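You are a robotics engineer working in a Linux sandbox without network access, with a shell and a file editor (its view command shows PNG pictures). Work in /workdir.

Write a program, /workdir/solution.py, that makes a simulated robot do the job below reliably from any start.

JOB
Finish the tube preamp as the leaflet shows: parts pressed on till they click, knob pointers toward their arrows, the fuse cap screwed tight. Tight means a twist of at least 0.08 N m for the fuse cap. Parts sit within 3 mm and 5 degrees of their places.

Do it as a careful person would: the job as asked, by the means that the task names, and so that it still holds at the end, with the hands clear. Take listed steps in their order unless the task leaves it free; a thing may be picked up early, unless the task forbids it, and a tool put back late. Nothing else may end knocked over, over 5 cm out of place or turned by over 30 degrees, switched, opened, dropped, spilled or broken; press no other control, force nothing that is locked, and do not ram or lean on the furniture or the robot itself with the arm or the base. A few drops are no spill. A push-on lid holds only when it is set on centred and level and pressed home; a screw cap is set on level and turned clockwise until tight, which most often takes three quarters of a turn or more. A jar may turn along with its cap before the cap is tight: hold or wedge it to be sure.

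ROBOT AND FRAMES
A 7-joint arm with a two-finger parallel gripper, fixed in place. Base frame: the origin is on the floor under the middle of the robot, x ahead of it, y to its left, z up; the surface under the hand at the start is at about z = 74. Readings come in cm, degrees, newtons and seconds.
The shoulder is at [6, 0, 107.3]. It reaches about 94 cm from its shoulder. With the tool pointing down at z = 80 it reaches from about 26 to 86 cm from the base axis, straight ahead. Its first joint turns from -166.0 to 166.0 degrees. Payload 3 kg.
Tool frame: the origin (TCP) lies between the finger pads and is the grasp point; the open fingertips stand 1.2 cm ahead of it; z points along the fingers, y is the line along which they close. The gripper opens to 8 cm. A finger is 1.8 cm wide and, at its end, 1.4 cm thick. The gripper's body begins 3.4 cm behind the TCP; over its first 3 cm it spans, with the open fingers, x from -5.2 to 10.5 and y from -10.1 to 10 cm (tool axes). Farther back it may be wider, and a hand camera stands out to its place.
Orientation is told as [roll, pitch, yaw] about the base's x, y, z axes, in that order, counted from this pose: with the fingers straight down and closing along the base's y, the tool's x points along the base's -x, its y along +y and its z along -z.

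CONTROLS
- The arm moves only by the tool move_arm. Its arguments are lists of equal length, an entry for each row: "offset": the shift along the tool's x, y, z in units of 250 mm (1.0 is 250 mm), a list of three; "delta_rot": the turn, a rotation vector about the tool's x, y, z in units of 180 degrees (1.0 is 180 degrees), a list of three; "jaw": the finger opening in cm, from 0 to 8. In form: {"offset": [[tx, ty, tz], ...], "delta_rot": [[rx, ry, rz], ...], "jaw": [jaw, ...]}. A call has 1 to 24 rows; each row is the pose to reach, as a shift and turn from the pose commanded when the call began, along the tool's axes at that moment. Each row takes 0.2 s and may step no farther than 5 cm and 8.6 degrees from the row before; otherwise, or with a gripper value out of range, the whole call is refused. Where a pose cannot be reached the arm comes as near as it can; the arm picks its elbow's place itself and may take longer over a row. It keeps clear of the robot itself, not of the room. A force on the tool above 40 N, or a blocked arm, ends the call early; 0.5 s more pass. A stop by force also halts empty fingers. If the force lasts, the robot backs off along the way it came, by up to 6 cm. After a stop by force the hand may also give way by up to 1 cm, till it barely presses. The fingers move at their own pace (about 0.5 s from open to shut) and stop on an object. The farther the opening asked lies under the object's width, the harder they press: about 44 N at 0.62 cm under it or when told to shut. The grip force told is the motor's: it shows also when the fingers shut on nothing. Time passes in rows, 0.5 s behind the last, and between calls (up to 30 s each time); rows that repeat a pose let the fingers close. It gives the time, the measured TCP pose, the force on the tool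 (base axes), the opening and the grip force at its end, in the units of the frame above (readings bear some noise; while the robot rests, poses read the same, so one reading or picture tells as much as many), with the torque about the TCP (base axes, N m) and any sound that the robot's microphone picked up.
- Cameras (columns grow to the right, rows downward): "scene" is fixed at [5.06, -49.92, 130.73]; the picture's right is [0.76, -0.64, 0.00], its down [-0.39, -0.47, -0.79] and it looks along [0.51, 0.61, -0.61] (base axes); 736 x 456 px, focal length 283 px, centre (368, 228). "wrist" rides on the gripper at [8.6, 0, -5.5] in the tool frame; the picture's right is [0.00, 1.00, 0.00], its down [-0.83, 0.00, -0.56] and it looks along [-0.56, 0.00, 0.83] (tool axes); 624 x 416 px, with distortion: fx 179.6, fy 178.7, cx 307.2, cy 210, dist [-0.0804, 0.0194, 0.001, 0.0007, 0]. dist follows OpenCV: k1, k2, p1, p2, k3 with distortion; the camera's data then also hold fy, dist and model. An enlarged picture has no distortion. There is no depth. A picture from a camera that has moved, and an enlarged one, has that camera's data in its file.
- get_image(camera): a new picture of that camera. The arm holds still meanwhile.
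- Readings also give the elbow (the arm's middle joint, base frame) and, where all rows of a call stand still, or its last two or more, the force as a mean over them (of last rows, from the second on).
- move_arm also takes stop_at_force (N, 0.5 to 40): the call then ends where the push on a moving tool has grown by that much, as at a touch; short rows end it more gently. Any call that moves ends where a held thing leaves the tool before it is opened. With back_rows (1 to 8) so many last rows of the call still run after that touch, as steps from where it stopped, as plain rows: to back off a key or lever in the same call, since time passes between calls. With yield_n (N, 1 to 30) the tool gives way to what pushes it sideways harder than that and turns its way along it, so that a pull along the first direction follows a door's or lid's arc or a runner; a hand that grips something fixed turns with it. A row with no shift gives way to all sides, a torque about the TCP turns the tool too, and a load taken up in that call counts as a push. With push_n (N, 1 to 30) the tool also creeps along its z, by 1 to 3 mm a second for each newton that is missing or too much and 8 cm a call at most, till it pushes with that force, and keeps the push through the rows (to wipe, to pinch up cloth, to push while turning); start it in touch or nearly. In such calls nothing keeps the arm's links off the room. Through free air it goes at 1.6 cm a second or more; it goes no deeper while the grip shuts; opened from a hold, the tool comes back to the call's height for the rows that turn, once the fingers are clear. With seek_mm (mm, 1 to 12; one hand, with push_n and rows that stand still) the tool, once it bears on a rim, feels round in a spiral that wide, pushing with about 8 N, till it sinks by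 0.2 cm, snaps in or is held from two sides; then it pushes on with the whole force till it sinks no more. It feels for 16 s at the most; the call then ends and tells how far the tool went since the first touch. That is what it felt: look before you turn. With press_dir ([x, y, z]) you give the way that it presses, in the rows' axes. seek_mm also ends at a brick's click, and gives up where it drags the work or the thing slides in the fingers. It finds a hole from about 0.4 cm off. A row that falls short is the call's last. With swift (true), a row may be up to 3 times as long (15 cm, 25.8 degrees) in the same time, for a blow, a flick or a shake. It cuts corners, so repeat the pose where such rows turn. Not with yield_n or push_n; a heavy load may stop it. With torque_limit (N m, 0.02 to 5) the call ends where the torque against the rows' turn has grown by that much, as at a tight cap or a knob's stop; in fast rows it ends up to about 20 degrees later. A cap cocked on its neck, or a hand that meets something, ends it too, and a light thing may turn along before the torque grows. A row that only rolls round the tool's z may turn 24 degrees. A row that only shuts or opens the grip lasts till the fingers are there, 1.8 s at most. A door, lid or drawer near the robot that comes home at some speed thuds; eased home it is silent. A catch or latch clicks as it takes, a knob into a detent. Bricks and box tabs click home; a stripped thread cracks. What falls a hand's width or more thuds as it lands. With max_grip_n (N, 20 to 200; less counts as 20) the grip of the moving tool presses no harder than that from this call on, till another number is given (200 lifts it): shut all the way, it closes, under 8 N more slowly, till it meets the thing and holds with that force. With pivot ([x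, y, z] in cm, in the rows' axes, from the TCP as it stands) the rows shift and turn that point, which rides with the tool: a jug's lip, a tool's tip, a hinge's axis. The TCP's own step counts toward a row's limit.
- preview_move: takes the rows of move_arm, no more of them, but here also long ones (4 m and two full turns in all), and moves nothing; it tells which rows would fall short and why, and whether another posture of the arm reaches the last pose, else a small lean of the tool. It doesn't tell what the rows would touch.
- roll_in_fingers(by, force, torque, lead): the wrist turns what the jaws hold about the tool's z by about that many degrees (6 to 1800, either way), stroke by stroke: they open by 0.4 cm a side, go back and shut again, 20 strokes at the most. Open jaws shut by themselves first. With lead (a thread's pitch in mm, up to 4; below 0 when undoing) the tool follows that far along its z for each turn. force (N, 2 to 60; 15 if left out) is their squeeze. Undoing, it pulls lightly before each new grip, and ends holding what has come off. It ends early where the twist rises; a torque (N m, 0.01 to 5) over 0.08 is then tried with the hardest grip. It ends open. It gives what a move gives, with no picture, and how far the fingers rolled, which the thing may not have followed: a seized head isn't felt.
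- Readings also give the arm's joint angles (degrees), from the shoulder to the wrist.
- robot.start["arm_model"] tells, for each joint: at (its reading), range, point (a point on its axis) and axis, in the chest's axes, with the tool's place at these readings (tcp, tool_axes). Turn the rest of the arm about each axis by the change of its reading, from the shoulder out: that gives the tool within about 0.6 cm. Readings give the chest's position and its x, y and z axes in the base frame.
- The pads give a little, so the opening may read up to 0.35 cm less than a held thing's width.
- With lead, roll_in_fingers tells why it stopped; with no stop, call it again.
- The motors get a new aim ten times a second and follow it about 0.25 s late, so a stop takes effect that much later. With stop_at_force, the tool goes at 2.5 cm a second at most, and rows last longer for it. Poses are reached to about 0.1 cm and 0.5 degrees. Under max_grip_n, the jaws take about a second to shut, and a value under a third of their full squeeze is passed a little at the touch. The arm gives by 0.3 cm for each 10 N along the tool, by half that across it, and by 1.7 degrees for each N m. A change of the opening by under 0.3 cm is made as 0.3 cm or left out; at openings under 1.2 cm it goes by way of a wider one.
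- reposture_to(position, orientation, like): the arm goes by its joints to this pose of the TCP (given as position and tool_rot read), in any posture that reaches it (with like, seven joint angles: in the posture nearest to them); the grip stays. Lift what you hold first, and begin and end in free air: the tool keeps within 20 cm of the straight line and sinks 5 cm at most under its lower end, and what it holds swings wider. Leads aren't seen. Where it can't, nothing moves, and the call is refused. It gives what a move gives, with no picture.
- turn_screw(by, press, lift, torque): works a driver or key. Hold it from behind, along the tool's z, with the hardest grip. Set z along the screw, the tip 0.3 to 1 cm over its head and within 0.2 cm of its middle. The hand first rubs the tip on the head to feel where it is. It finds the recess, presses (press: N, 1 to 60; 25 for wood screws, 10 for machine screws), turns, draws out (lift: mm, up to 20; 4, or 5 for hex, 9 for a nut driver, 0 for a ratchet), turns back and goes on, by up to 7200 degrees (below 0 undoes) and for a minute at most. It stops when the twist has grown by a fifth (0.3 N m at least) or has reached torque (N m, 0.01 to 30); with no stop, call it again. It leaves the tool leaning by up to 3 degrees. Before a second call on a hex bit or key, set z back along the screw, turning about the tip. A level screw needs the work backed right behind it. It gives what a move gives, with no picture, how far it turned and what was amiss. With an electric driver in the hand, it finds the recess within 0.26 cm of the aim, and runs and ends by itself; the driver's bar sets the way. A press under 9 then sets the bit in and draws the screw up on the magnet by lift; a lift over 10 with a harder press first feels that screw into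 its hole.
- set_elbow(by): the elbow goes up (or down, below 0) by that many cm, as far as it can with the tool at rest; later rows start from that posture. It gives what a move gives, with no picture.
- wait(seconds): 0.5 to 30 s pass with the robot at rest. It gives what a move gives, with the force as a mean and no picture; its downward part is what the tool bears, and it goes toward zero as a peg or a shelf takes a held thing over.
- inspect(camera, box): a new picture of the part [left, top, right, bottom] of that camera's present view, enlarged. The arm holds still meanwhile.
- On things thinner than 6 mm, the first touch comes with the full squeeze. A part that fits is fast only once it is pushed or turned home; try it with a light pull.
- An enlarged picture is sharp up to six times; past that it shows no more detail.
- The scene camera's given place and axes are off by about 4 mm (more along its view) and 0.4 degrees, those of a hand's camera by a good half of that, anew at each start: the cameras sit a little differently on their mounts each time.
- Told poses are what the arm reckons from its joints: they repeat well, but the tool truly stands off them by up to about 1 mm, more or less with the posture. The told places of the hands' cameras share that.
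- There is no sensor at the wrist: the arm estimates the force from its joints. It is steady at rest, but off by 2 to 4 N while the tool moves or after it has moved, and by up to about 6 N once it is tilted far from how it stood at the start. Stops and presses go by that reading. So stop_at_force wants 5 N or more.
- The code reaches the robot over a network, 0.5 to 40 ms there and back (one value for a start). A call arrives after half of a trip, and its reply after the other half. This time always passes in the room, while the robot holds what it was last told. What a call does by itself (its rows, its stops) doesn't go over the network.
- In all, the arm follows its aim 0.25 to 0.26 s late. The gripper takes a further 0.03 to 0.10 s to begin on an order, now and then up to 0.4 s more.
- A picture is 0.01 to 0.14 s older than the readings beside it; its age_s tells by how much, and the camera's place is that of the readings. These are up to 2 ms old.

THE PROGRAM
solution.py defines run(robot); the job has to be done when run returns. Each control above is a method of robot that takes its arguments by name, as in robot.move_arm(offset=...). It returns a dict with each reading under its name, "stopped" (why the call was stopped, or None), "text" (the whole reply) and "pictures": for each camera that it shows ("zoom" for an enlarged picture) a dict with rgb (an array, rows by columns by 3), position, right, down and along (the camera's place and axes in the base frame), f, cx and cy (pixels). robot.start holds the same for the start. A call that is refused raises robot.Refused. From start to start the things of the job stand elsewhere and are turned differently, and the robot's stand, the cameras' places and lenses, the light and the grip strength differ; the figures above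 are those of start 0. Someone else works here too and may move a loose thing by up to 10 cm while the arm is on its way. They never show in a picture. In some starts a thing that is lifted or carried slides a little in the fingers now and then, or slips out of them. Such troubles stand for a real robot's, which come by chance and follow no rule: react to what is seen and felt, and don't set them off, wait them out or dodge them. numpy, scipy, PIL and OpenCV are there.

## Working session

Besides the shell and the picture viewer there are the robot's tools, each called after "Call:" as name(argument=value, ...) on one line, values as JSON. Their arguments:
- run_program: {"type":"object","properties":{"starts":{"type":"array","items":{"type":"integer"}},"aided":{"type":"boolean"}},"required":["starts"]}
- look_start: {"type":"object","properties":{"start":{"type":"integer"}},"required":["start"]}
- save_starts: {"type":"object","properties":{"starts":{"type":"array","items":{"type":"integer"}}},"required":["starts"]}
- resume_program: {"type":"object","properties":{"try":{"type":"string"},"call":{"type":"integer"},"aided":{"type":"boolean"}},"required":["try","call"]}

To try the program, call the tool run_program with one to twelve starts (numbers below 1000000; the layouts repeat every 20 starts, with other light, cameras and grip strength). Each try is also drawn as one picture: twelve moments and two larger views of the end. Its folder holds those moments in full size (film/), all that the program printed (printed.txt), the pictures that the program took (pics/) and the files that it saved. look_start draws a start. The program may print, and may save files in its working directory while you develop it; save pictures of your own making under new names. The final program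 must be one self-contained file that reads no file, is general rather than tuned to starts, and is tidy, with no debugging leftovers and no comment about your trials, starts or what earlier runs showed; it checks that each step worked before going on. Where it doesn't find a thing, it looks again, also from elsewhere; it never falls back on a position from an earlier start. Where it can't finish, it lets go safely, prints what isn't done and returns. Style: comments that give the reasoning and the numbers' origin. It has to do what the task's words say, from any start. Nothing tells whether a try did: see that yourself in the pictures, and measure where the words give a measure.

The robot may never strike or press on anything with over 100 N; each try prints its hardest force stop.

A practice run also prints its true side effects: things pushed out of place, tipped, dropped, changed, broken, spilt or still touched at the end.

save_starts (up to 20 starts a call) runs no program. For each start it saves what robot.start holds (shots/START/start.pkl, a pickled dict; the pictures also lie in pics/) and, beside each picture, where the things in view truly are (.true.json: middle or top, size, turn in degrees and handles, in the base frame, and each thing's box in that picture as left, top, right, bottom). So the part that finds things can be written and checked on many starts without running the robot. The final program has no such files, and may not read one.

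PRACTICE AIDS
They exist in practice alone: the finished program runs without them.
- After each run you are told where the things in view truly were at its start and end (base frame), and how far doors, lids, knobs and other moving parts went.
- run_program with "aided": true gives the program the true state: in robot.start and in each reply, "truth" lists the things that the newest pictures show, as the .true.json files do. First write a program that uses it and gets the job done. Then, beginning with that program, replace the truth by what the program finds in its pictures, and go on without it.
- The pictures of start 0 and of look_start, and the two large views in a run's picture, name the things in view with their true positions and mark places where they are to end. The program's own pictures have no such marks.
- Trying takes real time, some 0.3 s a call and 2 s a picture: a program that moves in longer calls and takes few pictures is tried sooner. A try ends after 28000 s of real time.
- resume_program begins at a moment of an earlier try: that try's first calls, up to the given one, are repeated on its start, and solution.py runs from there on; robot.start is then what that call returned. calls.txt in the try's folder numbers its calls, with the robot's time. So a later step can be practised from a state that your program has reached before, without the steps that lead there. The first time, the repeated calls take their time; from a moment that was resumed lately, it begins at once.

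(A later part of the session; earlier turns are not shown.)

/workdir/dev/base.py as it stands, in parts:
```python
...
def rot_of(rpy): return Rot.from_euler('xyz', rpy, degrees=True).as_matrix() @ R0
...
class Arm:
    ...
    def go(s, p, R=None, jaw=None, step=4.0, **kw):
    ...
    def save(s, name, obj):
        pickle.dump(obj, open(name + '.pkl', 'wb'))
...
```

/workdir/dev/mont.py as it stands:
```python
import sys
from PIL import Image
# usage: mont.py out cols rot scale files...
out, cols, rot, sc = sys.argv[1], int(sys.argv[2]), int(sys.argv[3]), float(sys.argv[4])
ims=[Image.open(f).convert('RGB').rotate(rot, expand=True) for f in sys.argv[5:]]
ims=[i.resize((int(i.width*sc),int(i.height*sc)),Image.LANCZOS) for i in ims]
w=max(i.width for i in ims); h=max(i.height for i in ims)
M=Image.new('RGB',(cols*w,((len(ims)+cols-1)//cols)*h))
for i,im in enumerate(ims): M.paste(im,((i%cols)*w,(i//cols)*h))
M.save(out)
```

View /tmp/a.png

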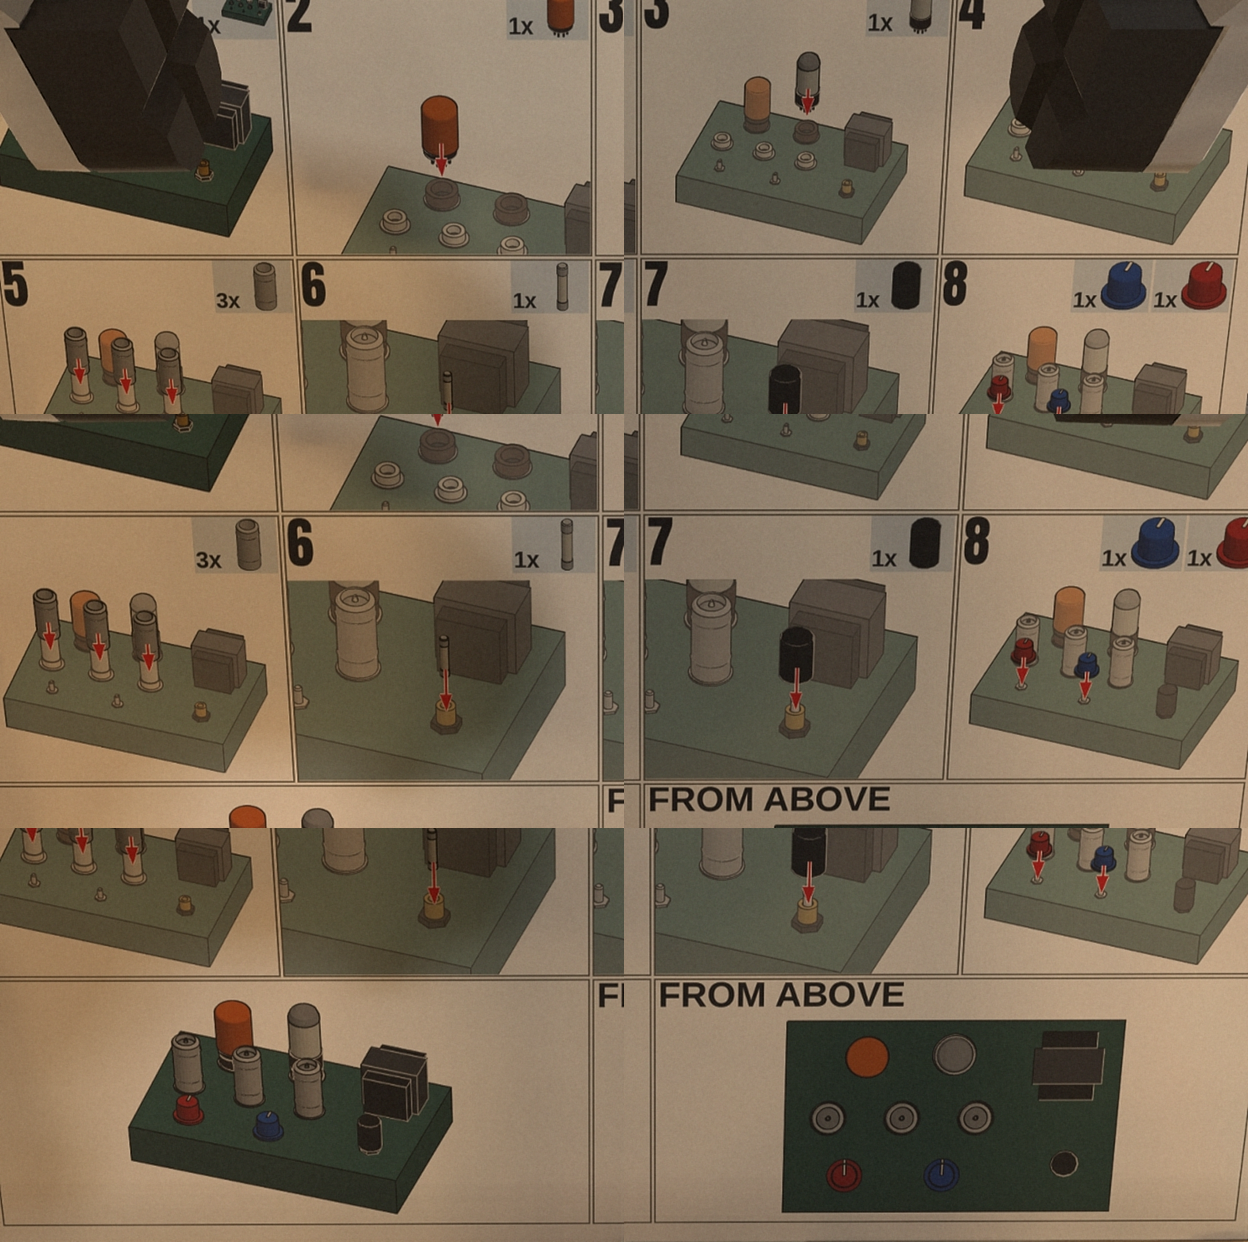

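View /tmp/b.png

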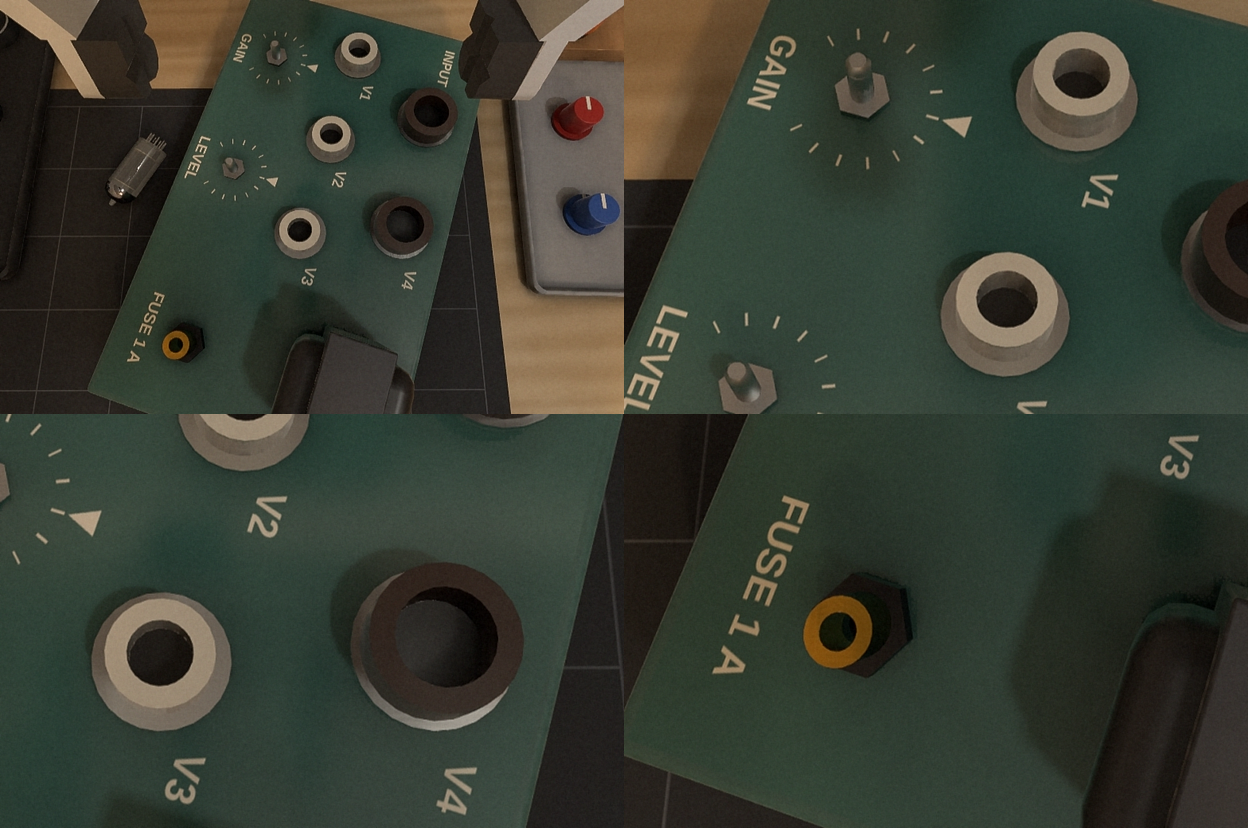

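View /tmp/c.png

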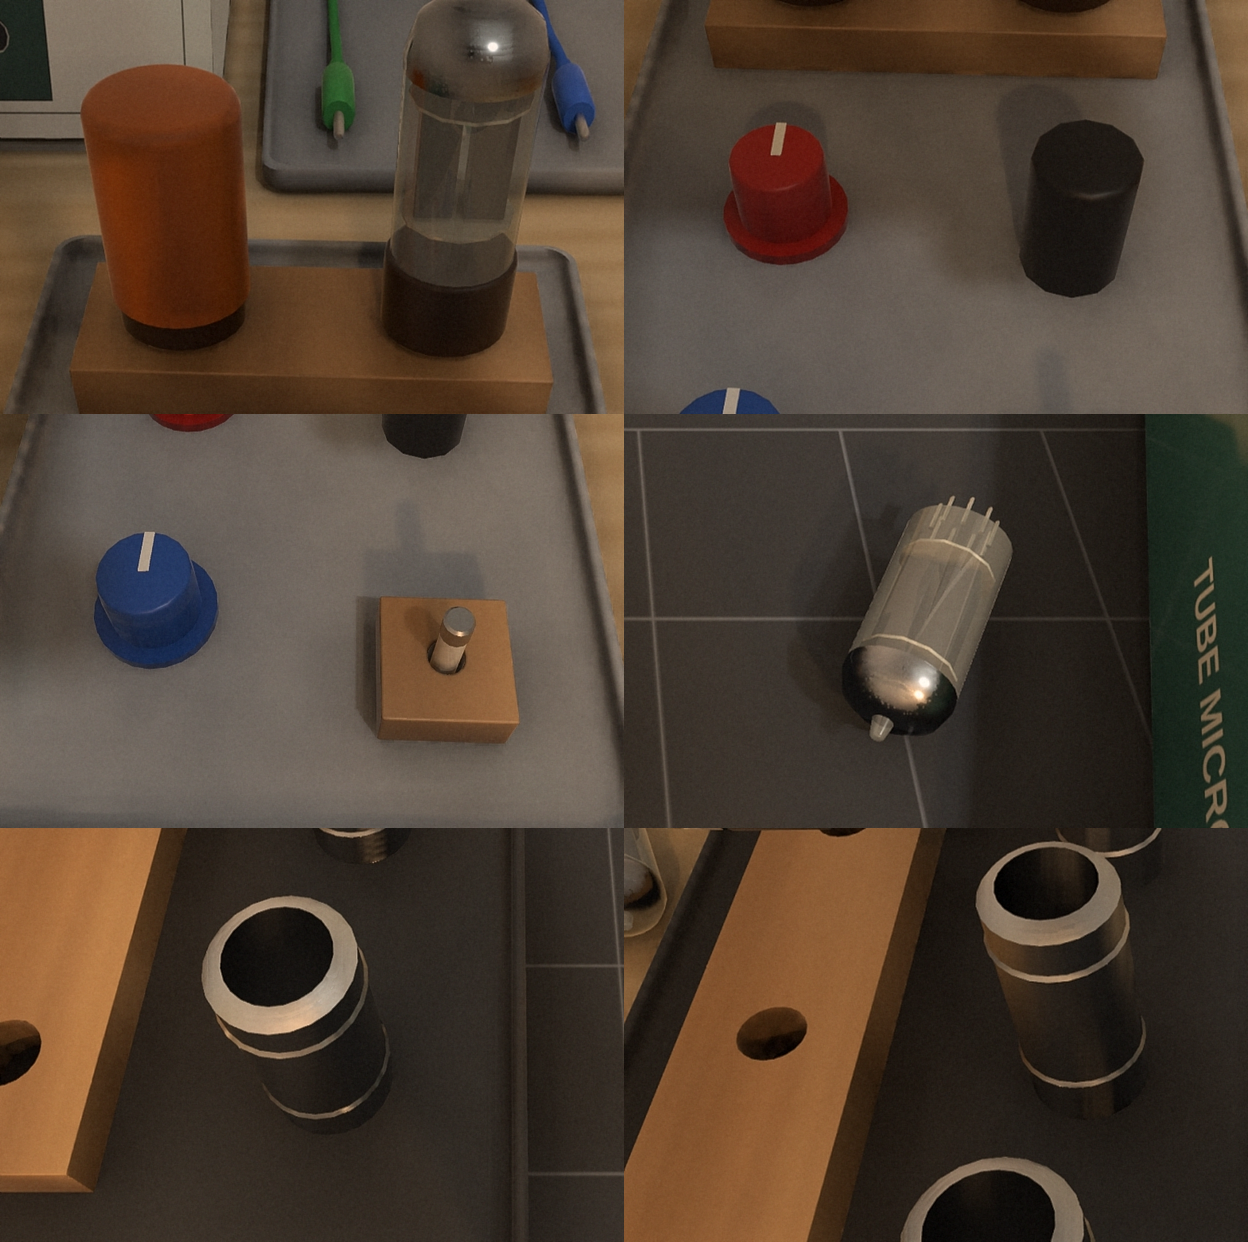

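```bash
cd /workdir; which gcc g++ cc; pip list 2>/dev/null | head -40
cat dev/base.py > solution.py; cat >> solution.py <<'EOF'
def run(robot):
    a = Arm(robot)
    S = robot.start['pictures']['scene']
    def shot(half=14):
        v = a.p - a.R[:,2]*6 - S['position']; z = v @ S['along']
        u, w = S['cx'] + S['f']*(v@S['right'])/z, S['cy'] + S['f']*(v@S['down'])/z
        h = S['f']*half/z
        robot.inspect(camera='scene', box=[int(u-1.61*h), int(w-h), int(u+1.61*h), int(w+h)])
        print(a.rep['position'], a.rep['tool_rot'], a.rep['joint angles'], a.rep['gripper_width'])
    P = [58, 12, 116]
    for yaw,pitch,roll in [(0,0,0),(-45,0,0),(-90,0,0),(-135,0,0),(-90,0,0),(0,0,0),(45,0,0),(90,0,0),(135,0,0)]:
        a.go(P, rot_of([roll,pitch,yaw]))
        if len(robot.start)<0 or (yaw,a.n) not in [(-90,4),(0,5)]: shot()
        a.n+=1
    a.go(P, rot_of([0,0,0]))
    a.go(P, rot_of([70,0,0])); shot()
    a.go(P, rot_of([70,0,0]), jaw=2.0); shot()
EOF
```

```text
which: no gcc in (/usr/local/sbin:/usr/local/bin:/usr/sbin:/usr/bin:/sbin:/bin)
which: no g++ in (/usr/local/sbin:/usr/local/bin:/usr/sbin:/usr/bin:/sbin:/bin)
which: no cc in (/usr/local/sbin:/usr/local/bin:/usr/sbin:/usr/bin:/sbin:/bin)
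```

Call:
run_program(starts=[3])

```text
start 3: the program crashed; ended at 2 s after 2 calls; force stops 0; side effects: none; picture: runs/005_start3/film.png
truly, at the start (base frame, cm): preamp chassis middle [55.7, 9.7, 78.9], turned -95.0 degrees; small tube middle [72.5, 29.0, 75.5], turned 170.0 degrees; small tube middle [63.5, 36.5, 77.8], turned -90.0 degrees; small tube middle [76.4, 23.2, 75.1], turned -101.0 degrees; tube shield middle [56.5, 29.8, 77.2], turned -90.0 degrees; tube shield middle [63.5, 29.8, 77.2], turned -90.0 degrees; tube shield middle [70.3, 29.8, 77.2], turned -89.0 degrees; large tube middle [71.6, -19.9, 78.9], turned -92.0 degrees; plug-in transformer middle [71.8, -13.3, 77.9], turned -92.0 degrees; gain knob middle [64.3, -13.1, 75.5], turned -92.0 degrees; level knob middle [57.3, -12.9, 75.5], turned -92.0 degrees; fuse cap middle [63.1, -19.6, 76.1], turned -92.0 degrees; fittings tray middle [64.2, -16.2, 74.9], turned -92.0 degrees
truly, at the end (base frame, cm): preamp chassis middle [55.7, 9.7, 78.9], turned -95.0 degrees; small tube middle [72.5, 29.0, 75.5], turned 170.0 degrees; small tube middle [63.5, 36.5, 77.8], turned -90.0 degrees; small tube middle [76.4, 23.2, 75.1], turned -101.0 degrees; tube shield middle [56.5, 29.8, 77.2], turned -90.0 degrees; tube shield middle [63.5, 29.8, 77.2], turned -90.0 degrees; tube shield middle [70.3, 29.8, 77.2], turned -89.0 degrees; large tube middle [71.6, -19.9, 78.9], turned -92.0 degrees; plug-in transformer middle [71.8, -13.3, 77.9], turned -92.0 degrees; gain knob middle [64.3, -13.1, 75.5], turned -92.0 degrees; level knob middle [57.3, -12.9, 75.5], turned -92.0 degrees; fuse cap middle [63.1, -19.6, 76.1], turned -92.0 degrees
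Traceback (most recent call last):
  File "solution.py", line 49, in run
    if len(robot.start)<0 or (yaw,a.n) not in [(-90,4),(0,5)]: shot()
                                                               ~~~~^^
  File "solution.py", line 44, in shot
    robot.inspect(camera='scene', box=[int(u-1.61*h), int(w-h), int(u+1.61*h), int(w+h)])
    ~~~~~~~~~~~~~^^^^^^^^^^^^^^^^^^^^^^^^^^^^^^^^^^^^^^^^^^^^^^^^^^^^^^^^^^^^^^^^^^^^^^^^
Refused: -5 is not a number from 0 to 456
```

```bash
cd /workdir; d=$(ls -d runs/*start3 | tail -1); cat $d/printed.txt; python3 dev/mont.py /tmp/a.png 3 0 0.85 $d/pics/*_zoom.png
```

```text
Traceback (most recent call last):
  File "solution.py", line 49, in run
    if len(robot.start)<0 or (yaw,a.n) not in [(-90,4),(0,5)]: shot()
                                                               ~~~~^^
  File "solution.py", line 44, in shot
    robot.inspect(camera='scene', box=[int(u-1.61*h), int(w-h), int(u+1.61*h), int(w+h)])
    ~~~~~~~~~~~~~^^^^^^^^^^^^^^^^^^^^^^^^^^^^^^^^^^^^^^^^^^^^^^^^^^^^^^^^^^^^^^^^^^^^^^^^
Refused: -5 is not a number from 0 to 456Traceback (most recent call last):
  File "/workdir/dev/mont.py", line 5, in <module>
    ims=[Image.open(f).convert('RGB').rotate(rot, expand=True) for f in sys.argv[5:]]
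         ~~~~~~~~~~^^^
    fp = builtins.open(filename, "rb")
FileNotFoundError: [Errno 2] No such file or directory: 'runs/005_start3/pics/*_zoom.png'
```

View /tmp/a.png

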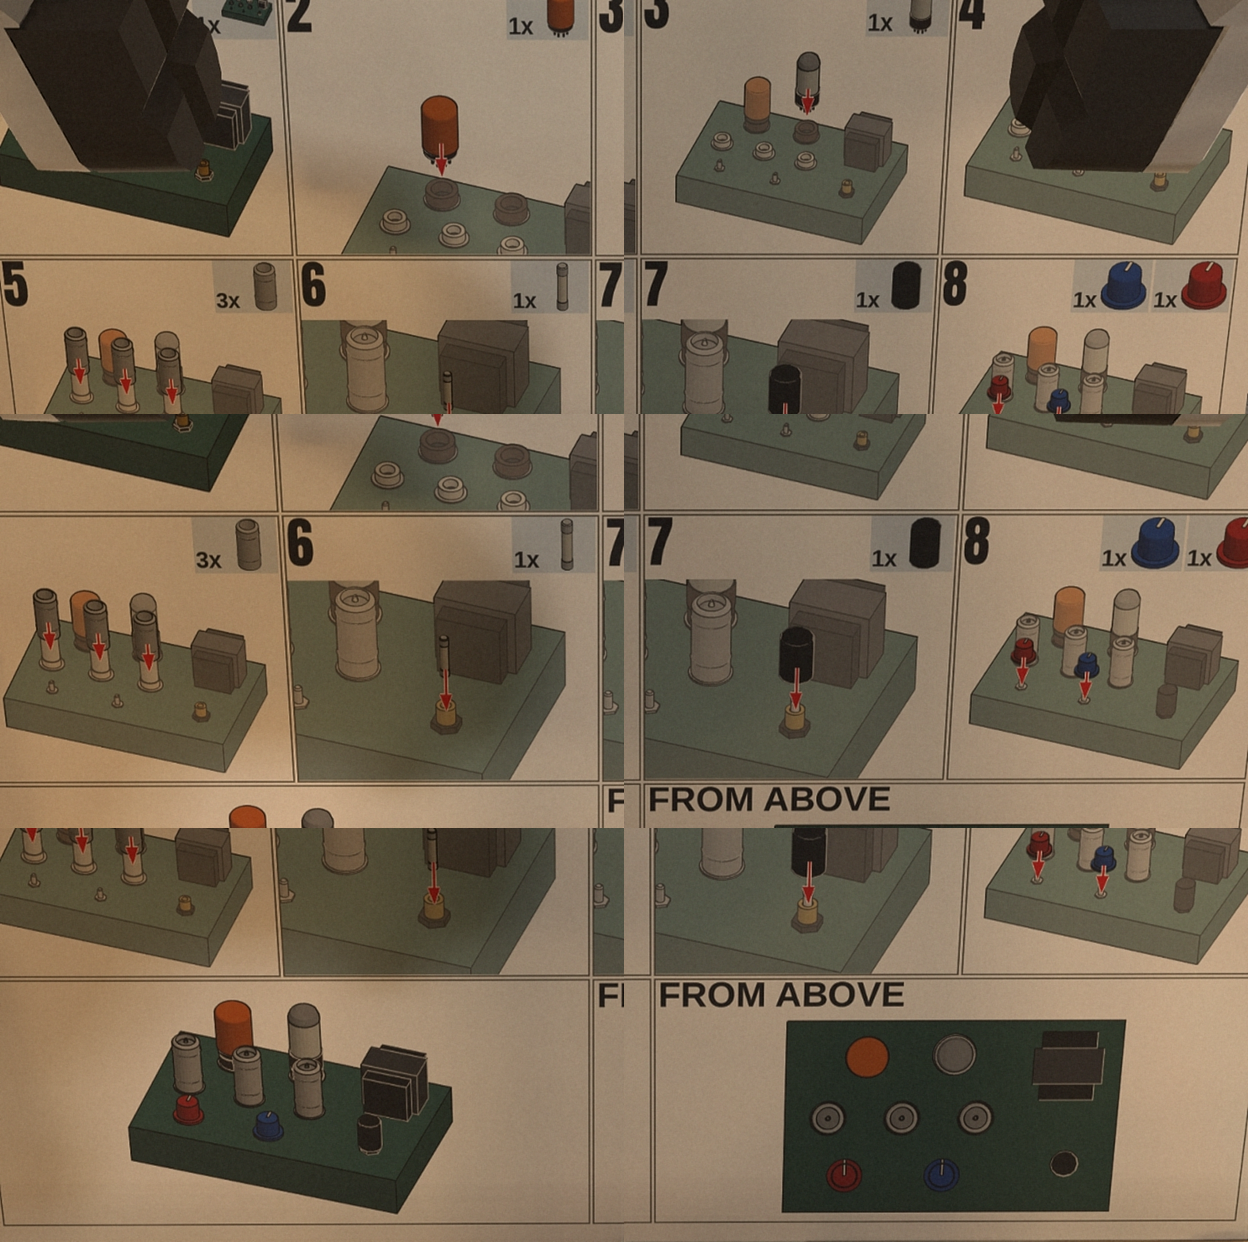

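```bash
cd /workdir && cat dev/base.py > solution.py; cat >> solution.py <<'EOF'
def run(robot):
    a = Arm(robot)
    S = robot.start['pictures']['scene']
    out=[]
    def shot(half=13):
        v = a.p - a.R[:,2]*9 - S['position']; z = v @ S['along']
        u, w = S['cx'] + S['f']*(v@S['right'])/z, S['cy'] + S['f']*(v@S['down'])/z
        h = S['f']*half/z
        r=robot.inspect(camera='scene', box=[max(0,int(u-1.61*h)), max(0,int(w-h)), min(736,int(u+1.61*h)), min(456,int(w+h))])
        out.append((a.p,a.R,a.rep['gripper_width'],a.rep['joint angles'],r['pictures']['zoom']))
        print(a.rep['position'], a.rep['tool_rot'], a.rep['joint angles'], a.rep['gripper_width'])
    P = np.array([58, 10, 104.])
    d = S['position']-P; d/=np.linalg.norm(d)
    z = np.array([0,0,-1.]); z-= d*(z@d); z/=np.linalg.norm(z)
    def fr(ang):
        y = Rot.from_rotvec(z*np.radians(ang)).apply(d)
        return np.c_[np.cross(y,z),y,z]
    a.go(P, fr(0)); shot()
    a.go(P, fr(90)); shot()
    a.go(P, fr(90), jaw=2.0); robot.wait(seconds=0.5); shot()
    a.go(P, fr(0), jaw=8); a.go(P, fr(-90)); shot()
    a.go(P, fr(-170)); shot()
    a.go(P, fr(-45))
    a.go(P, rot_of([0,0,0]))
    a.go([58,10,112], rot_of([100,0,20])); shot()
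    a.save('hand',out)
EOF
```

```text
(no output)
```

Call:
run_program(starts=[3], aided=true)

```text
start 3: the program ran to its end; ended at 26 s after 16 calls; force stops 0; side effects: none; picture: runs/006_start3/film.png
truly, at the start (base frame, cm): preamp chassis middle [55.7, 9.7, 78.9], turned -95.0 degrees; small tube middle [72.5, 29.0, 75.5], turned 170.0 degrees; small tube middle [63.5, 36.5, 77.8], turned -90.0 degrees; small tube middle [76.4, 23.2, 75.1], turned -101.0 degrees; tube shield middle [56.5, 29.8, 77.2], turned -90.0 degrees; tube shield middle [63.5, 29.8, 77.2], turned -90.0 degrees; tube shield middle [70.3, 29.8, 77.2], turned -89.0 degrees; large tube middle [71.6, -19.9, 78.9], turned -92.0 degrees; plug-in transformer middle [71.8, -13.3, 77.9], turned -92.0 degrees; gain knob middle [64.3, -13.1, 75.5], turned -92.0 degrees; level knob middle [57.3, -12.9, 75.5], turned -92.0 degrees; fuse cap middle [63.1, -19.6, 76.1], turned -92.0 degrees; fittings tray middle [64.2, -16.2, 74.9], turned -92.0 degrees
truly, at the end (base frame, cm): preamp chassis middle [55.7, 9.7, 78.9], turned -95.0 degrees; small tube middle [72.5, 29.0, 75.5], turned 170.0 degrees; small tube middle [63.5, 36.5, 77.8], turned -90.0 degrees; small tube middle [76.4, 23.2, 75.1], turned -101.0 degrees; tube shield middle [56.5, 29.8, 77.2], turned -90.0 degrees; tube shield middle [63.5, 29.8, 77.2], turned -90.0 degrees; tube shield middle [70.3, 29.8, 77.2], turned -89.0 degrees; large tube middle [71.6, -19.9, 78.9], turned -92.0 degrees; plug-in transformer middle [71.8, -13.3, 77.9], turned -92.0 degrees; gain knob middle [64.3, -13.1, 75.5], turned -92.0 degrees; level knob middle [57.3, -12.9, 75.5], turned -92.0 degrees; fuse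 cap middle [63.1, -19.6, 76.1], turned -92.0 degrees; preamp leaflet middle [90.4, 8.5, 87.3], turned -88.0 degrees; tube tray middle [64.0, 33.0, 74.9], turned -90.0 degrees
[57.98, 10.05, 103.99] [31.4, 0.1, 24.3] [-4.4, 5.6, 6.1, 116.8, 29.6, 73.2, -35.2] 8.0
[57.99, 10.01, 104.01] [-0.1, 32.2, -66.3] [-1.6, 5.7, 2.9, 116.8, 30.5, 73.6, 54.6] 8.0
[58.05, 9.99, 104.01] [0.3, 31.6, -65.4] [-1.5, 5.7, 2.9, 116.8, 30.0, 73.3, 54.1] 1.96
[58.0, 9.99, 103.99] [-0.4, -31.7, 114.4] [-7.0, 5.6, 8.6, 117.0, 29.8, 72.9, -125.5] 8.0
[57.97, 9.99, 103.96] [-31.2, -5.5, -164.5] [-9.4, 5.8, 11.1, 116.8, 29.2, 73.1, -204.7] 8.0
[58.02, 10.01, 112.01] [100.1, -0.2, 20.1] [-17.7, 23.6, 5.3, 107.3, 73.9, 119.9, -41.7] 8.0
```

```bash
cd /workdir; d=$(ls -d runs/*start3 | tail -1); ls $d; cat > /tmp/h.py <<EOF
import pickle,numpy as np,cv2
out=pickle.load(open('$d/hand.pkl','rb'))
ims=[]
for p,R,w,q,Z in out:
    # rectify onto the tool plane that faces the camera
    d=R.T@(Z['position']-p); k=np.argmax(abs(d))
    ax={0:(1,2),1:(0,2),2:(0,1)}[k]
    s=22; U,V=np.meshgrid(np.arange(-14*s,14*s)/s,np.arange(-22*s,4*s)/s if k!=2 else np.arange(-13*s,13*s)/s)
    L=np.zeros(U.shape+(3,)); L[...,ax[0]]=U; L[...,ax[1]]=V
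    W=L@R.T+p-Z['position']; z=W@Z['along']
    im=cv2.remap(Z['rgb'],(Z['cx']+Z['f']*(W@Z['right'])/z-.5).astype('f'),(Z['cy']+Z['f']*(W@Z['down'])/z-.5).astype('f'),cv2.INTER_CUBIC)
    im=(255*(im/255)**0.7).astype('uint8')
    for i in range(0,im.shape[1],2*s): cv2.line(im,(i,0),(i,im.shape[0]),(255,255,0) if i==14*s else (0,160,255),1); cv2.putText(im,str(i//s-14),(i+2,12),0,.4,(255,0,0))
    for i in range(0,im.shape[0],2*s): cv2.line(im,(0,i),(im.shape[1],i),(255,255,0) if i==22*s else (0,160,255),1); cv2.putText(im,str(int(V[i,0])),(2,i+12),0,.4,(255,0,0))
    print(d,ax); ims.append(im)
cv2.imwrite('/tmp/a.png',np.vstack([np.hstack(ims[:3]),np.hstack(ims[3:6])])[...,::-1])
EOF
python3 /tmp/h.py
```

```text
calls.txt
film
film.png
hand.pkl
pics
printed.txt
solution.py
[-4.06963105e-02  5.14236666e+01 -3.37281248e-01] (0, 2)
[51.44579127 -0.36218723  0.41926257] (1, 2)
[51.48437369  0.2786955  -0.09588995] (1, 2)
[-5.14780001e+01 -1.71073004e-01 -3.37970187e-02] (1, 2)
[ -9.1435905  -50.66501931  -0.12755999] (0, 2)
[ 3.07129588 11.11925594 46.32517446] (0, 1)
```

View /tmp/a.png

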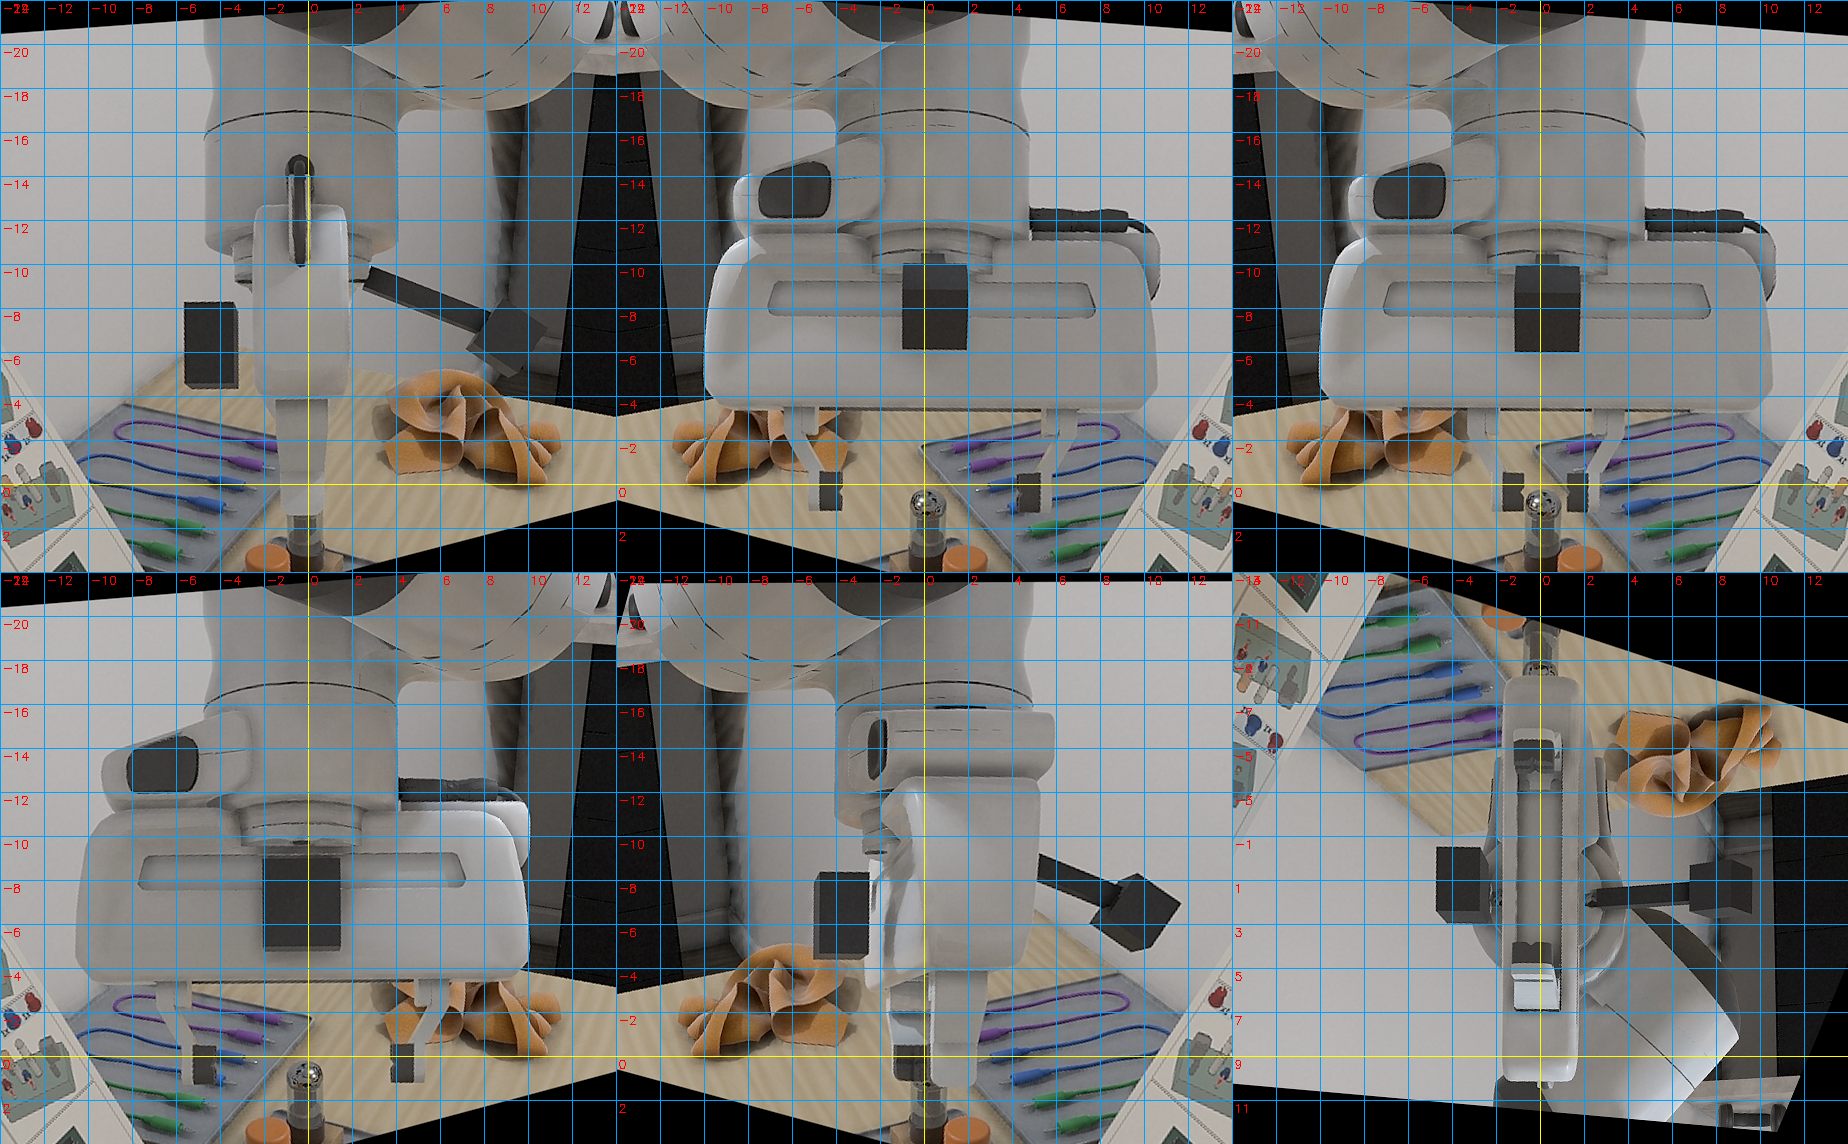

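```bash
cd /workdir
cat > dev/kin.py <<'EOF'
import numpy as np, pickle
from scipy.spatial.transform import Rotation as Rot
DOWN = np.diag([-1.0, 1.0, -1.0])
UP = np.array([0, 0, 1.0])
def rot_of(rpy): return Rot.from_euler('xyz', rpy, degrees=True).as_matrix() @ DOWN
def rpy_of(R): return Rot.from_matrix(R @ DOWN).as_euler('xyz', degrees=True)
def spin(axis, deg): return Rot.from_rotvec(np.asarray(axis, float) * np.radians(np.asarray(deg, float))[..., None]).as_matrix()
def unit(v): return v / np.maximum(np.linalg.norm(v, axis=-1, keepdims=True), 1e-12)
def wrap(a): return (a + 180) % 360 - 180
class Kinematics:
    def __init__(self, start):
        m = start['arm_model']
        A = np.array(start['chest axes'], float).T; o = np.array(start['chest position'], float)
        self.at = np.array(m['at'], float)
        self.low, self.high = np.array(m['range'], float).T
        self.point = np.array(m['point']) @ A.T + o
        self.axis = unit(np.array(m['axis']) @ A.T)
        self.tcp = A @ m['tcp'] + o
        self.tool = Rot.from_matrix(A @ np.array(m['tool_axes']).T).as_matrix()
        self.shoulder = self.point[0]
        self.K = np.array([np.cross(np.eye(3), a) for a in self.axis])
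    def forward(self, q):
        q = np.atleast_2d(q); n = len(q)
        R = np.tile(np.eye(3), (n, 1, 1)); t = np.zeros((n, 3))
        pts, axes = np.empty((n, 7, 3)), np.empty((n, 7, 3))
        d = np.radians(q - self.at)
        for j, K in enumerate(self.K):
            pts[:, j] = R @ self.point[j] + t; axes[:, j] = R @ self.axis[j]
            R = R @ (np.eye(3) + np.sin(d[:, j, None, None]) * K + (1 - np.cos(d[:, j, None, None])) * (K @ K))
            t = pts[:, j] - R @ self.point[j]
        return R @ self.tcp + t, R @ self.tool, pts, axes
    def bearing(self, p):
        return np.degrees(np.arctan2(p[..., 1] - self.shoulder[1], p[..., 0] - self.shoulder[0]))
    def seed(self, p, R):
        b = self.bearing(p)
        yaw = np.degrees(np.arctan2(-R[:, 1, 0] - R[:, 0, 1], R[:, 1, 1] - R[:, 0, 0]))
        q = np.tile([0, 20, 0, 110, 0, 50, 0.0], (len(p), 1))
        mid = (self.low[6] + self.high[6]) / 2
        q[:, 0] = b; q[:, 6] = mid + wrap(b - yaw - mid)
        return q
    def inverse(self, p, R, q=None, steps=40, margin=4):
        p = np.atleast_2d(p); R = np.reshape(R, (-1, 3, 3))
        low, high = self.low + margin, self.high - margin
        low[3] = 36
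        q = np.clip(self.seed(p, R) if q is None else np.array(np.broadcast_to(q, (len(p), 7))), low, high)
        free = np.ones(q.shape)
        for _ in range(steps):
            tp, tR, pts, axes = self.forward(q)
            e = np.c_[p - tp, 20 * Rot.from_matrix(R @ tR.transpose(0, 2, 1)).as_rotvec()]
            J = np.concatenate([np.cross(axes, tp[:, None] - pts), 20 * axes], 2)
            g = (J @ e[..., None])[..., 0]
            free = np.ones(q.shape)
            for _ in range(2):
                Jf = J * free[..., None]
                dq = np.degrees(Jf @ np.linalg.solve(Jf.transpose(0, 2, 1) @ Jf + np.eye(6), e[..., None]))[..., 0]
                free = free * ~(((q <= low) & (dq < 0)) | ((q >= high) & (dq > 0)))
            q = np.clip(q + dq / np.maximum(1, abs(dq).max(1, keepdims=True) / 15), low, high)
        return q, np.linalg.norm(e, axis=1) < 0.05
EOF
cat > /tmp/t.py <<'EOF'
exec(open('dev/kin.py').read())
import time
st=pickle.load(open('shots/3/start.pkl','rb')); k=Kinematics(st)
p,R,_,_=k.forward([[-4.4, 5.6, 6.1, 116.8, 29.6, 73.2, -35.2],[-17.7, 23.6, 5.3, 107.3, 73.9, 119.9, -41.7]]); print(p,[rpy_of(r) for r in R])
for z in (75.3,80,84,90,100):
  out=[]
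  for b in (0,5,10,20,30,45):
    r=np.arange(70,95,.1); P=np.c_[6+r,0*r,0*r+z]; t=time.time(); q,ok=k.inverse(P,np.tile(rot_of([0,-b,0]),(len(r),1,1))); out.append(round(r[ok].max(),1))
  print(z,out,time.time()-t)
y=np.arange(-180,180,5.); 
for r in (45,55,65,75):
  q,ok=k.inverse(np.tile([6+r,0,81],(len(y),1)),np.array([rot_of([0,0,a]) for a in y])); print(r,y[~ok], q[(y>-160)&(y<-115)][:,[0,2,4,6]].round().tolist())
EOF
python3 /tmp/t.py
```

```text
[[ 57.98385614  10.08152199 104.03926443]
 [ 58.06215195   9.97347466 111.98628479]] [array([31.48530586,  0.04853818, 24.29727154]), array([100.06066271,  -0.15930931,  20.00598042])]
75.3 [np.float64(79.6), np.float64(81.3), np.float64(82.8), np.float64(85.4), np.float64(87.3), np.float64(88.6)] 0.03850841522216797
80 [np.float64(80.2), np.float64(81.9), np.float64(83.5), np.float64(86.2), np.float64(88.4), np.float64(90.0)] 0.03886604309082031
84 [np.float64(80.5), np.float64(82.2), np.float64(83.9), np.float64(86.7), np.float64(89.0), np.float64(91.0)] 0.03998303413391113
90 [np.float64(80.5), np.float64(82.3), np.float64(84.0), np.float64(87.1), np.float64(89.6), np.float64(92.0)] 0.03827023506164551
100 [np.float64(79.3), np.float64(81.2), np.float64(83.1), np.float64(86.5), np.float64(89.4), np.float64(92.6)] 0.03822207450866699
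45 [] [[0.0, -0.0, -0.0, -205.0], [-11.0, 9.0, -8.0, -204.0], [-21.0, 18.0, -16.0, -204.0], [-31.0, 27.0, -24.0, -203.0], [-41.0, 35.0, -32.0, -202.0], [32.0, -27.0, 24.0, 113.0], [21.0, -18.0, 16.0, 114.0], [11.0, -9.0, 8.0, 114.0]]
55 [] [[0.0, -0.0, -0.0, -205.0], [-9.0, 8.0, -8.0, -205.0], [-18.0, 17.0, -17.0, -203.0], [-26.0, 25.0, -24.0, -203.0], [-34.0, 32.0, -31.0, -204.0], [26.0, -25.0, 24.0, 113.0], [18.0, -17.0, 17.0, 113.0], [9.0, -8.0, 8.0, 115.0]]
65 [] [[0.0, -0.0, -0.0, -205.0], [-10.0, 11.0, -11.0, -203.0], [-15.0, 16.0, -16.0, -205.0], [-23.0, 25.0, -25.0, -204.0], [-29.0, 32.0, -33.0, -205.0], [23.0, -25.0, 25.0, 114.0], [15.0, -16.0, 16.0, 115.0], [10.0, -11.0, 11.0, 113.0]]
75 [] [[0.0, -0.0, -0.0, -205.0], [-7.0, 10.0, -11.0, -205.0], [-14.0, 21.0, -21.0, -205.0], [-21.0, 32.0, -33.0, -205.0], [-29.0, 45.0, -47.0, -205.0], [21.0, -32.0, 33.0, 115.0], [14.0, -21.0, 21.0, 115.0], [7.0, -10.0, 11.0, 115.0]]
```

```bash
cd /workdir && df -h . /tmp | cat; cat > dev/survey.py <<'EOF'
CAM = np.array([8.6, 0, -5.5]); CAMR = np.array([[0,1.,0],[-0.826,0,-0.564],[-0.564,0,0.826]])
class A:
    def __init__(s, robot):
        s.r = robot; s.k = Kinematics(robot.start); s.take(robot.start); s.jaw = 8.0; s.tags=[]; s.truth={}
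    def take(s, rep):
        s.rep = rep; s.p = np.array(rep['position'], float); s.R = rot_of(rep['tool_rot']); s.q=np.array(rep['joint angles'])
    def rows(s, P, Rs):
        for i in range(0, len(P), 24):
            off = (P[i:i+24]-s.p) @ s.R / 25; w = Rot.from_matrix(s.R.T @ Rs[i:i+24]).as_rotvec(degrees=True)/180
            s.take(s.r.move_arm(offset=off.tolist(), delta_rot=w.tolist(), jaw=[s.jaw]*len(off)))
            if s.rep['stopped']: print('STOP', s.rep['text'])
    def travel(s, p, R):
        q, ok = s.k.inverse(p, R)
        if not ok[0]: return False
        for n in range(1, 80):
            t = np.linspace(0,1,n+1)[:,None]
            P, Rs, _, _ = s.k.forward(s.q + t*(q[0]-s.q))
            P[:,2] = np.maximum(P[:,2], min(P[0,2],P[-1,2]))
            if np.linalg.norm(np.diff(P,axis=0),axis=1).max()<4.4 and Rot.from_matrix(Rs[:-1].transpose(0,2,1)@Rs[1:]).magnitude().max()<np.radians(7.2): break
        P[-1]=p; Rs[-1]=R
        for i in range(1,n+1,20): s.rows(P[i:i+20], Rs[i:i+20])
        return True
    def camera_at(s, c, yaw, tilts=(0,10,20,30)):
        b = s.k.bearing(np.array(c))
        for t in tilts:
            R = spin(UP,b) @ spin([0,1,0],-t) @ spin(UP,yaw) @ DOWN
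            if s.travel(np.array(c)-R@CAM, R): return True
        return False
    def zoom(s, P, half, tag):
        v = CAMR @ (s.R.T @ (np.array(P)-s.p) - CAM)
        x, y = v[:2]/v[2]; r2 = x*x+y*y; k = 1 - 0.0804*r2 + 0.0194*r2*r2
        u, w = 307.2 + 179.6*x*k, 210 + 178.7*y*k
        h = min(max(179.6 * half / v[2], 34.7),200)
        u=np.clip(u,1.5*h,624-1.5*h); w=np.clip(w,h,416-h)
        s.note(s.r.inspect(camera='wrist', box=[int(u - 1.5*h), int(w - h), int(u + 1.5*h), int(w + h)]),tag)
    def note(s, r, tag):
        s.tags.append((tag, s.p, s.R, s.q, r.get('truth')))
def run(robot):
    a = A(robot)
    def T(name):
        out={}
        for tr in [robot.start['truth']]+[t[4] for t in a.tags]:
            for t in tr:
                if t['name']==name: out[tuple(np.round(t['centre'],0))]=np.array(t['centre'])
        return list(out.values())
    ch = T('preamp chassis')[0]; b = a.k.bearing(ch); sh=a.k.shoulder*[1,1,0]
    def pol(r,b,z): return sh+np.array([r*np.cos(np.radians(b)),r*np.sin(np.radians(b)),z])
    a.travel(np.r_[a.p[:2],104],a.R)
    for db,r in [(-38,56),(-20,56),(0,56),(20,56),(38,56)]:
        a.camera_at(pol(r,b+db,112),0)
        a.note(robot.get_image(camera='wrist'),'wide')
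        a.zoom(pol(r+10,b+db,75),22,'over')
    tt = np.mean(T('tube shield'),0); bt=a.k.bearing(tt); rt=np.linalg.norm((tt-sh)[:2])
    for db,dr in [(12,0),(12,-13),(-6,-13),(-6,0)]:
        if a.camera_at(pol(rt+dr,bt+db,104),0): a.zoom(pol(rt+3,bt+3,75),19,'tray')
    for P in T('small tube')[:3]:
        bp=a.k.bearing(P); rp=np.linalg.norm((P-sh)[:2])
        for db in (4,-4):
            if a.camera_at(pol(min(rp-5,74),bp+db,97),0): a.zoom(P,5,'tube')
    for P in T('tube shield')[:2]:
        bp=a.k.bearing(P); rp=np.linalg.norm((P-sh)[:2])
        if a.camera_at(pol(min(rp-8.6,72),bp,94),0): a.zoom(P,4.5,'shield')
    a.travel(np.r_[a.p[:2],97],a.R)
    rc=np.linalg.norm((ch-sh)[:2])
    for yaw in (0,80,-90,0):
        R=spin(UP,b+yaw)@DOWN
        if len([t for t in a.tags if t[0]=='chassis'])<3: ok=a.travel(np.r_[ch[:2],96]-R[:,0]*2,R)
        else: ok=a.camera_at(pol(rc-22,b,98),0)
        if ok: a.zoom(np.r_[ch[:2],78],12 if yaw==0 else 13,'chassis')
    for name in ['plug-in transformer','large tube','fuse cap','gain knob','level knob']:
        P=T(name)[0]; bp=a.k.bearing(P); rp=np.linalg.norm((P-sh)[:2])
        if a.camera_at(pol(min(rp-8.6,72),bp,97 if P[2]>77 else 93),0):
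            a.zoom(P,5.5 if P[2]>77 else 3.5,name)
            if name=='level knob':
                a.zoom(P+(T('fuse cap')[0]-T('gain knob')[0]),3.5,'fuse')
    pickle.dump((a.tags,robot.start['truth']),open('tags.pkl','wb'))
EOF
cat dev/kin.py dev/survey.py > solution.py
```

```text
Filesystem      Size  Used Avail Use% Mounted on
/dev/vda        252G  1.5G   80G   2% /
/dev/vda        252G  1.5G   80G   2% /
```

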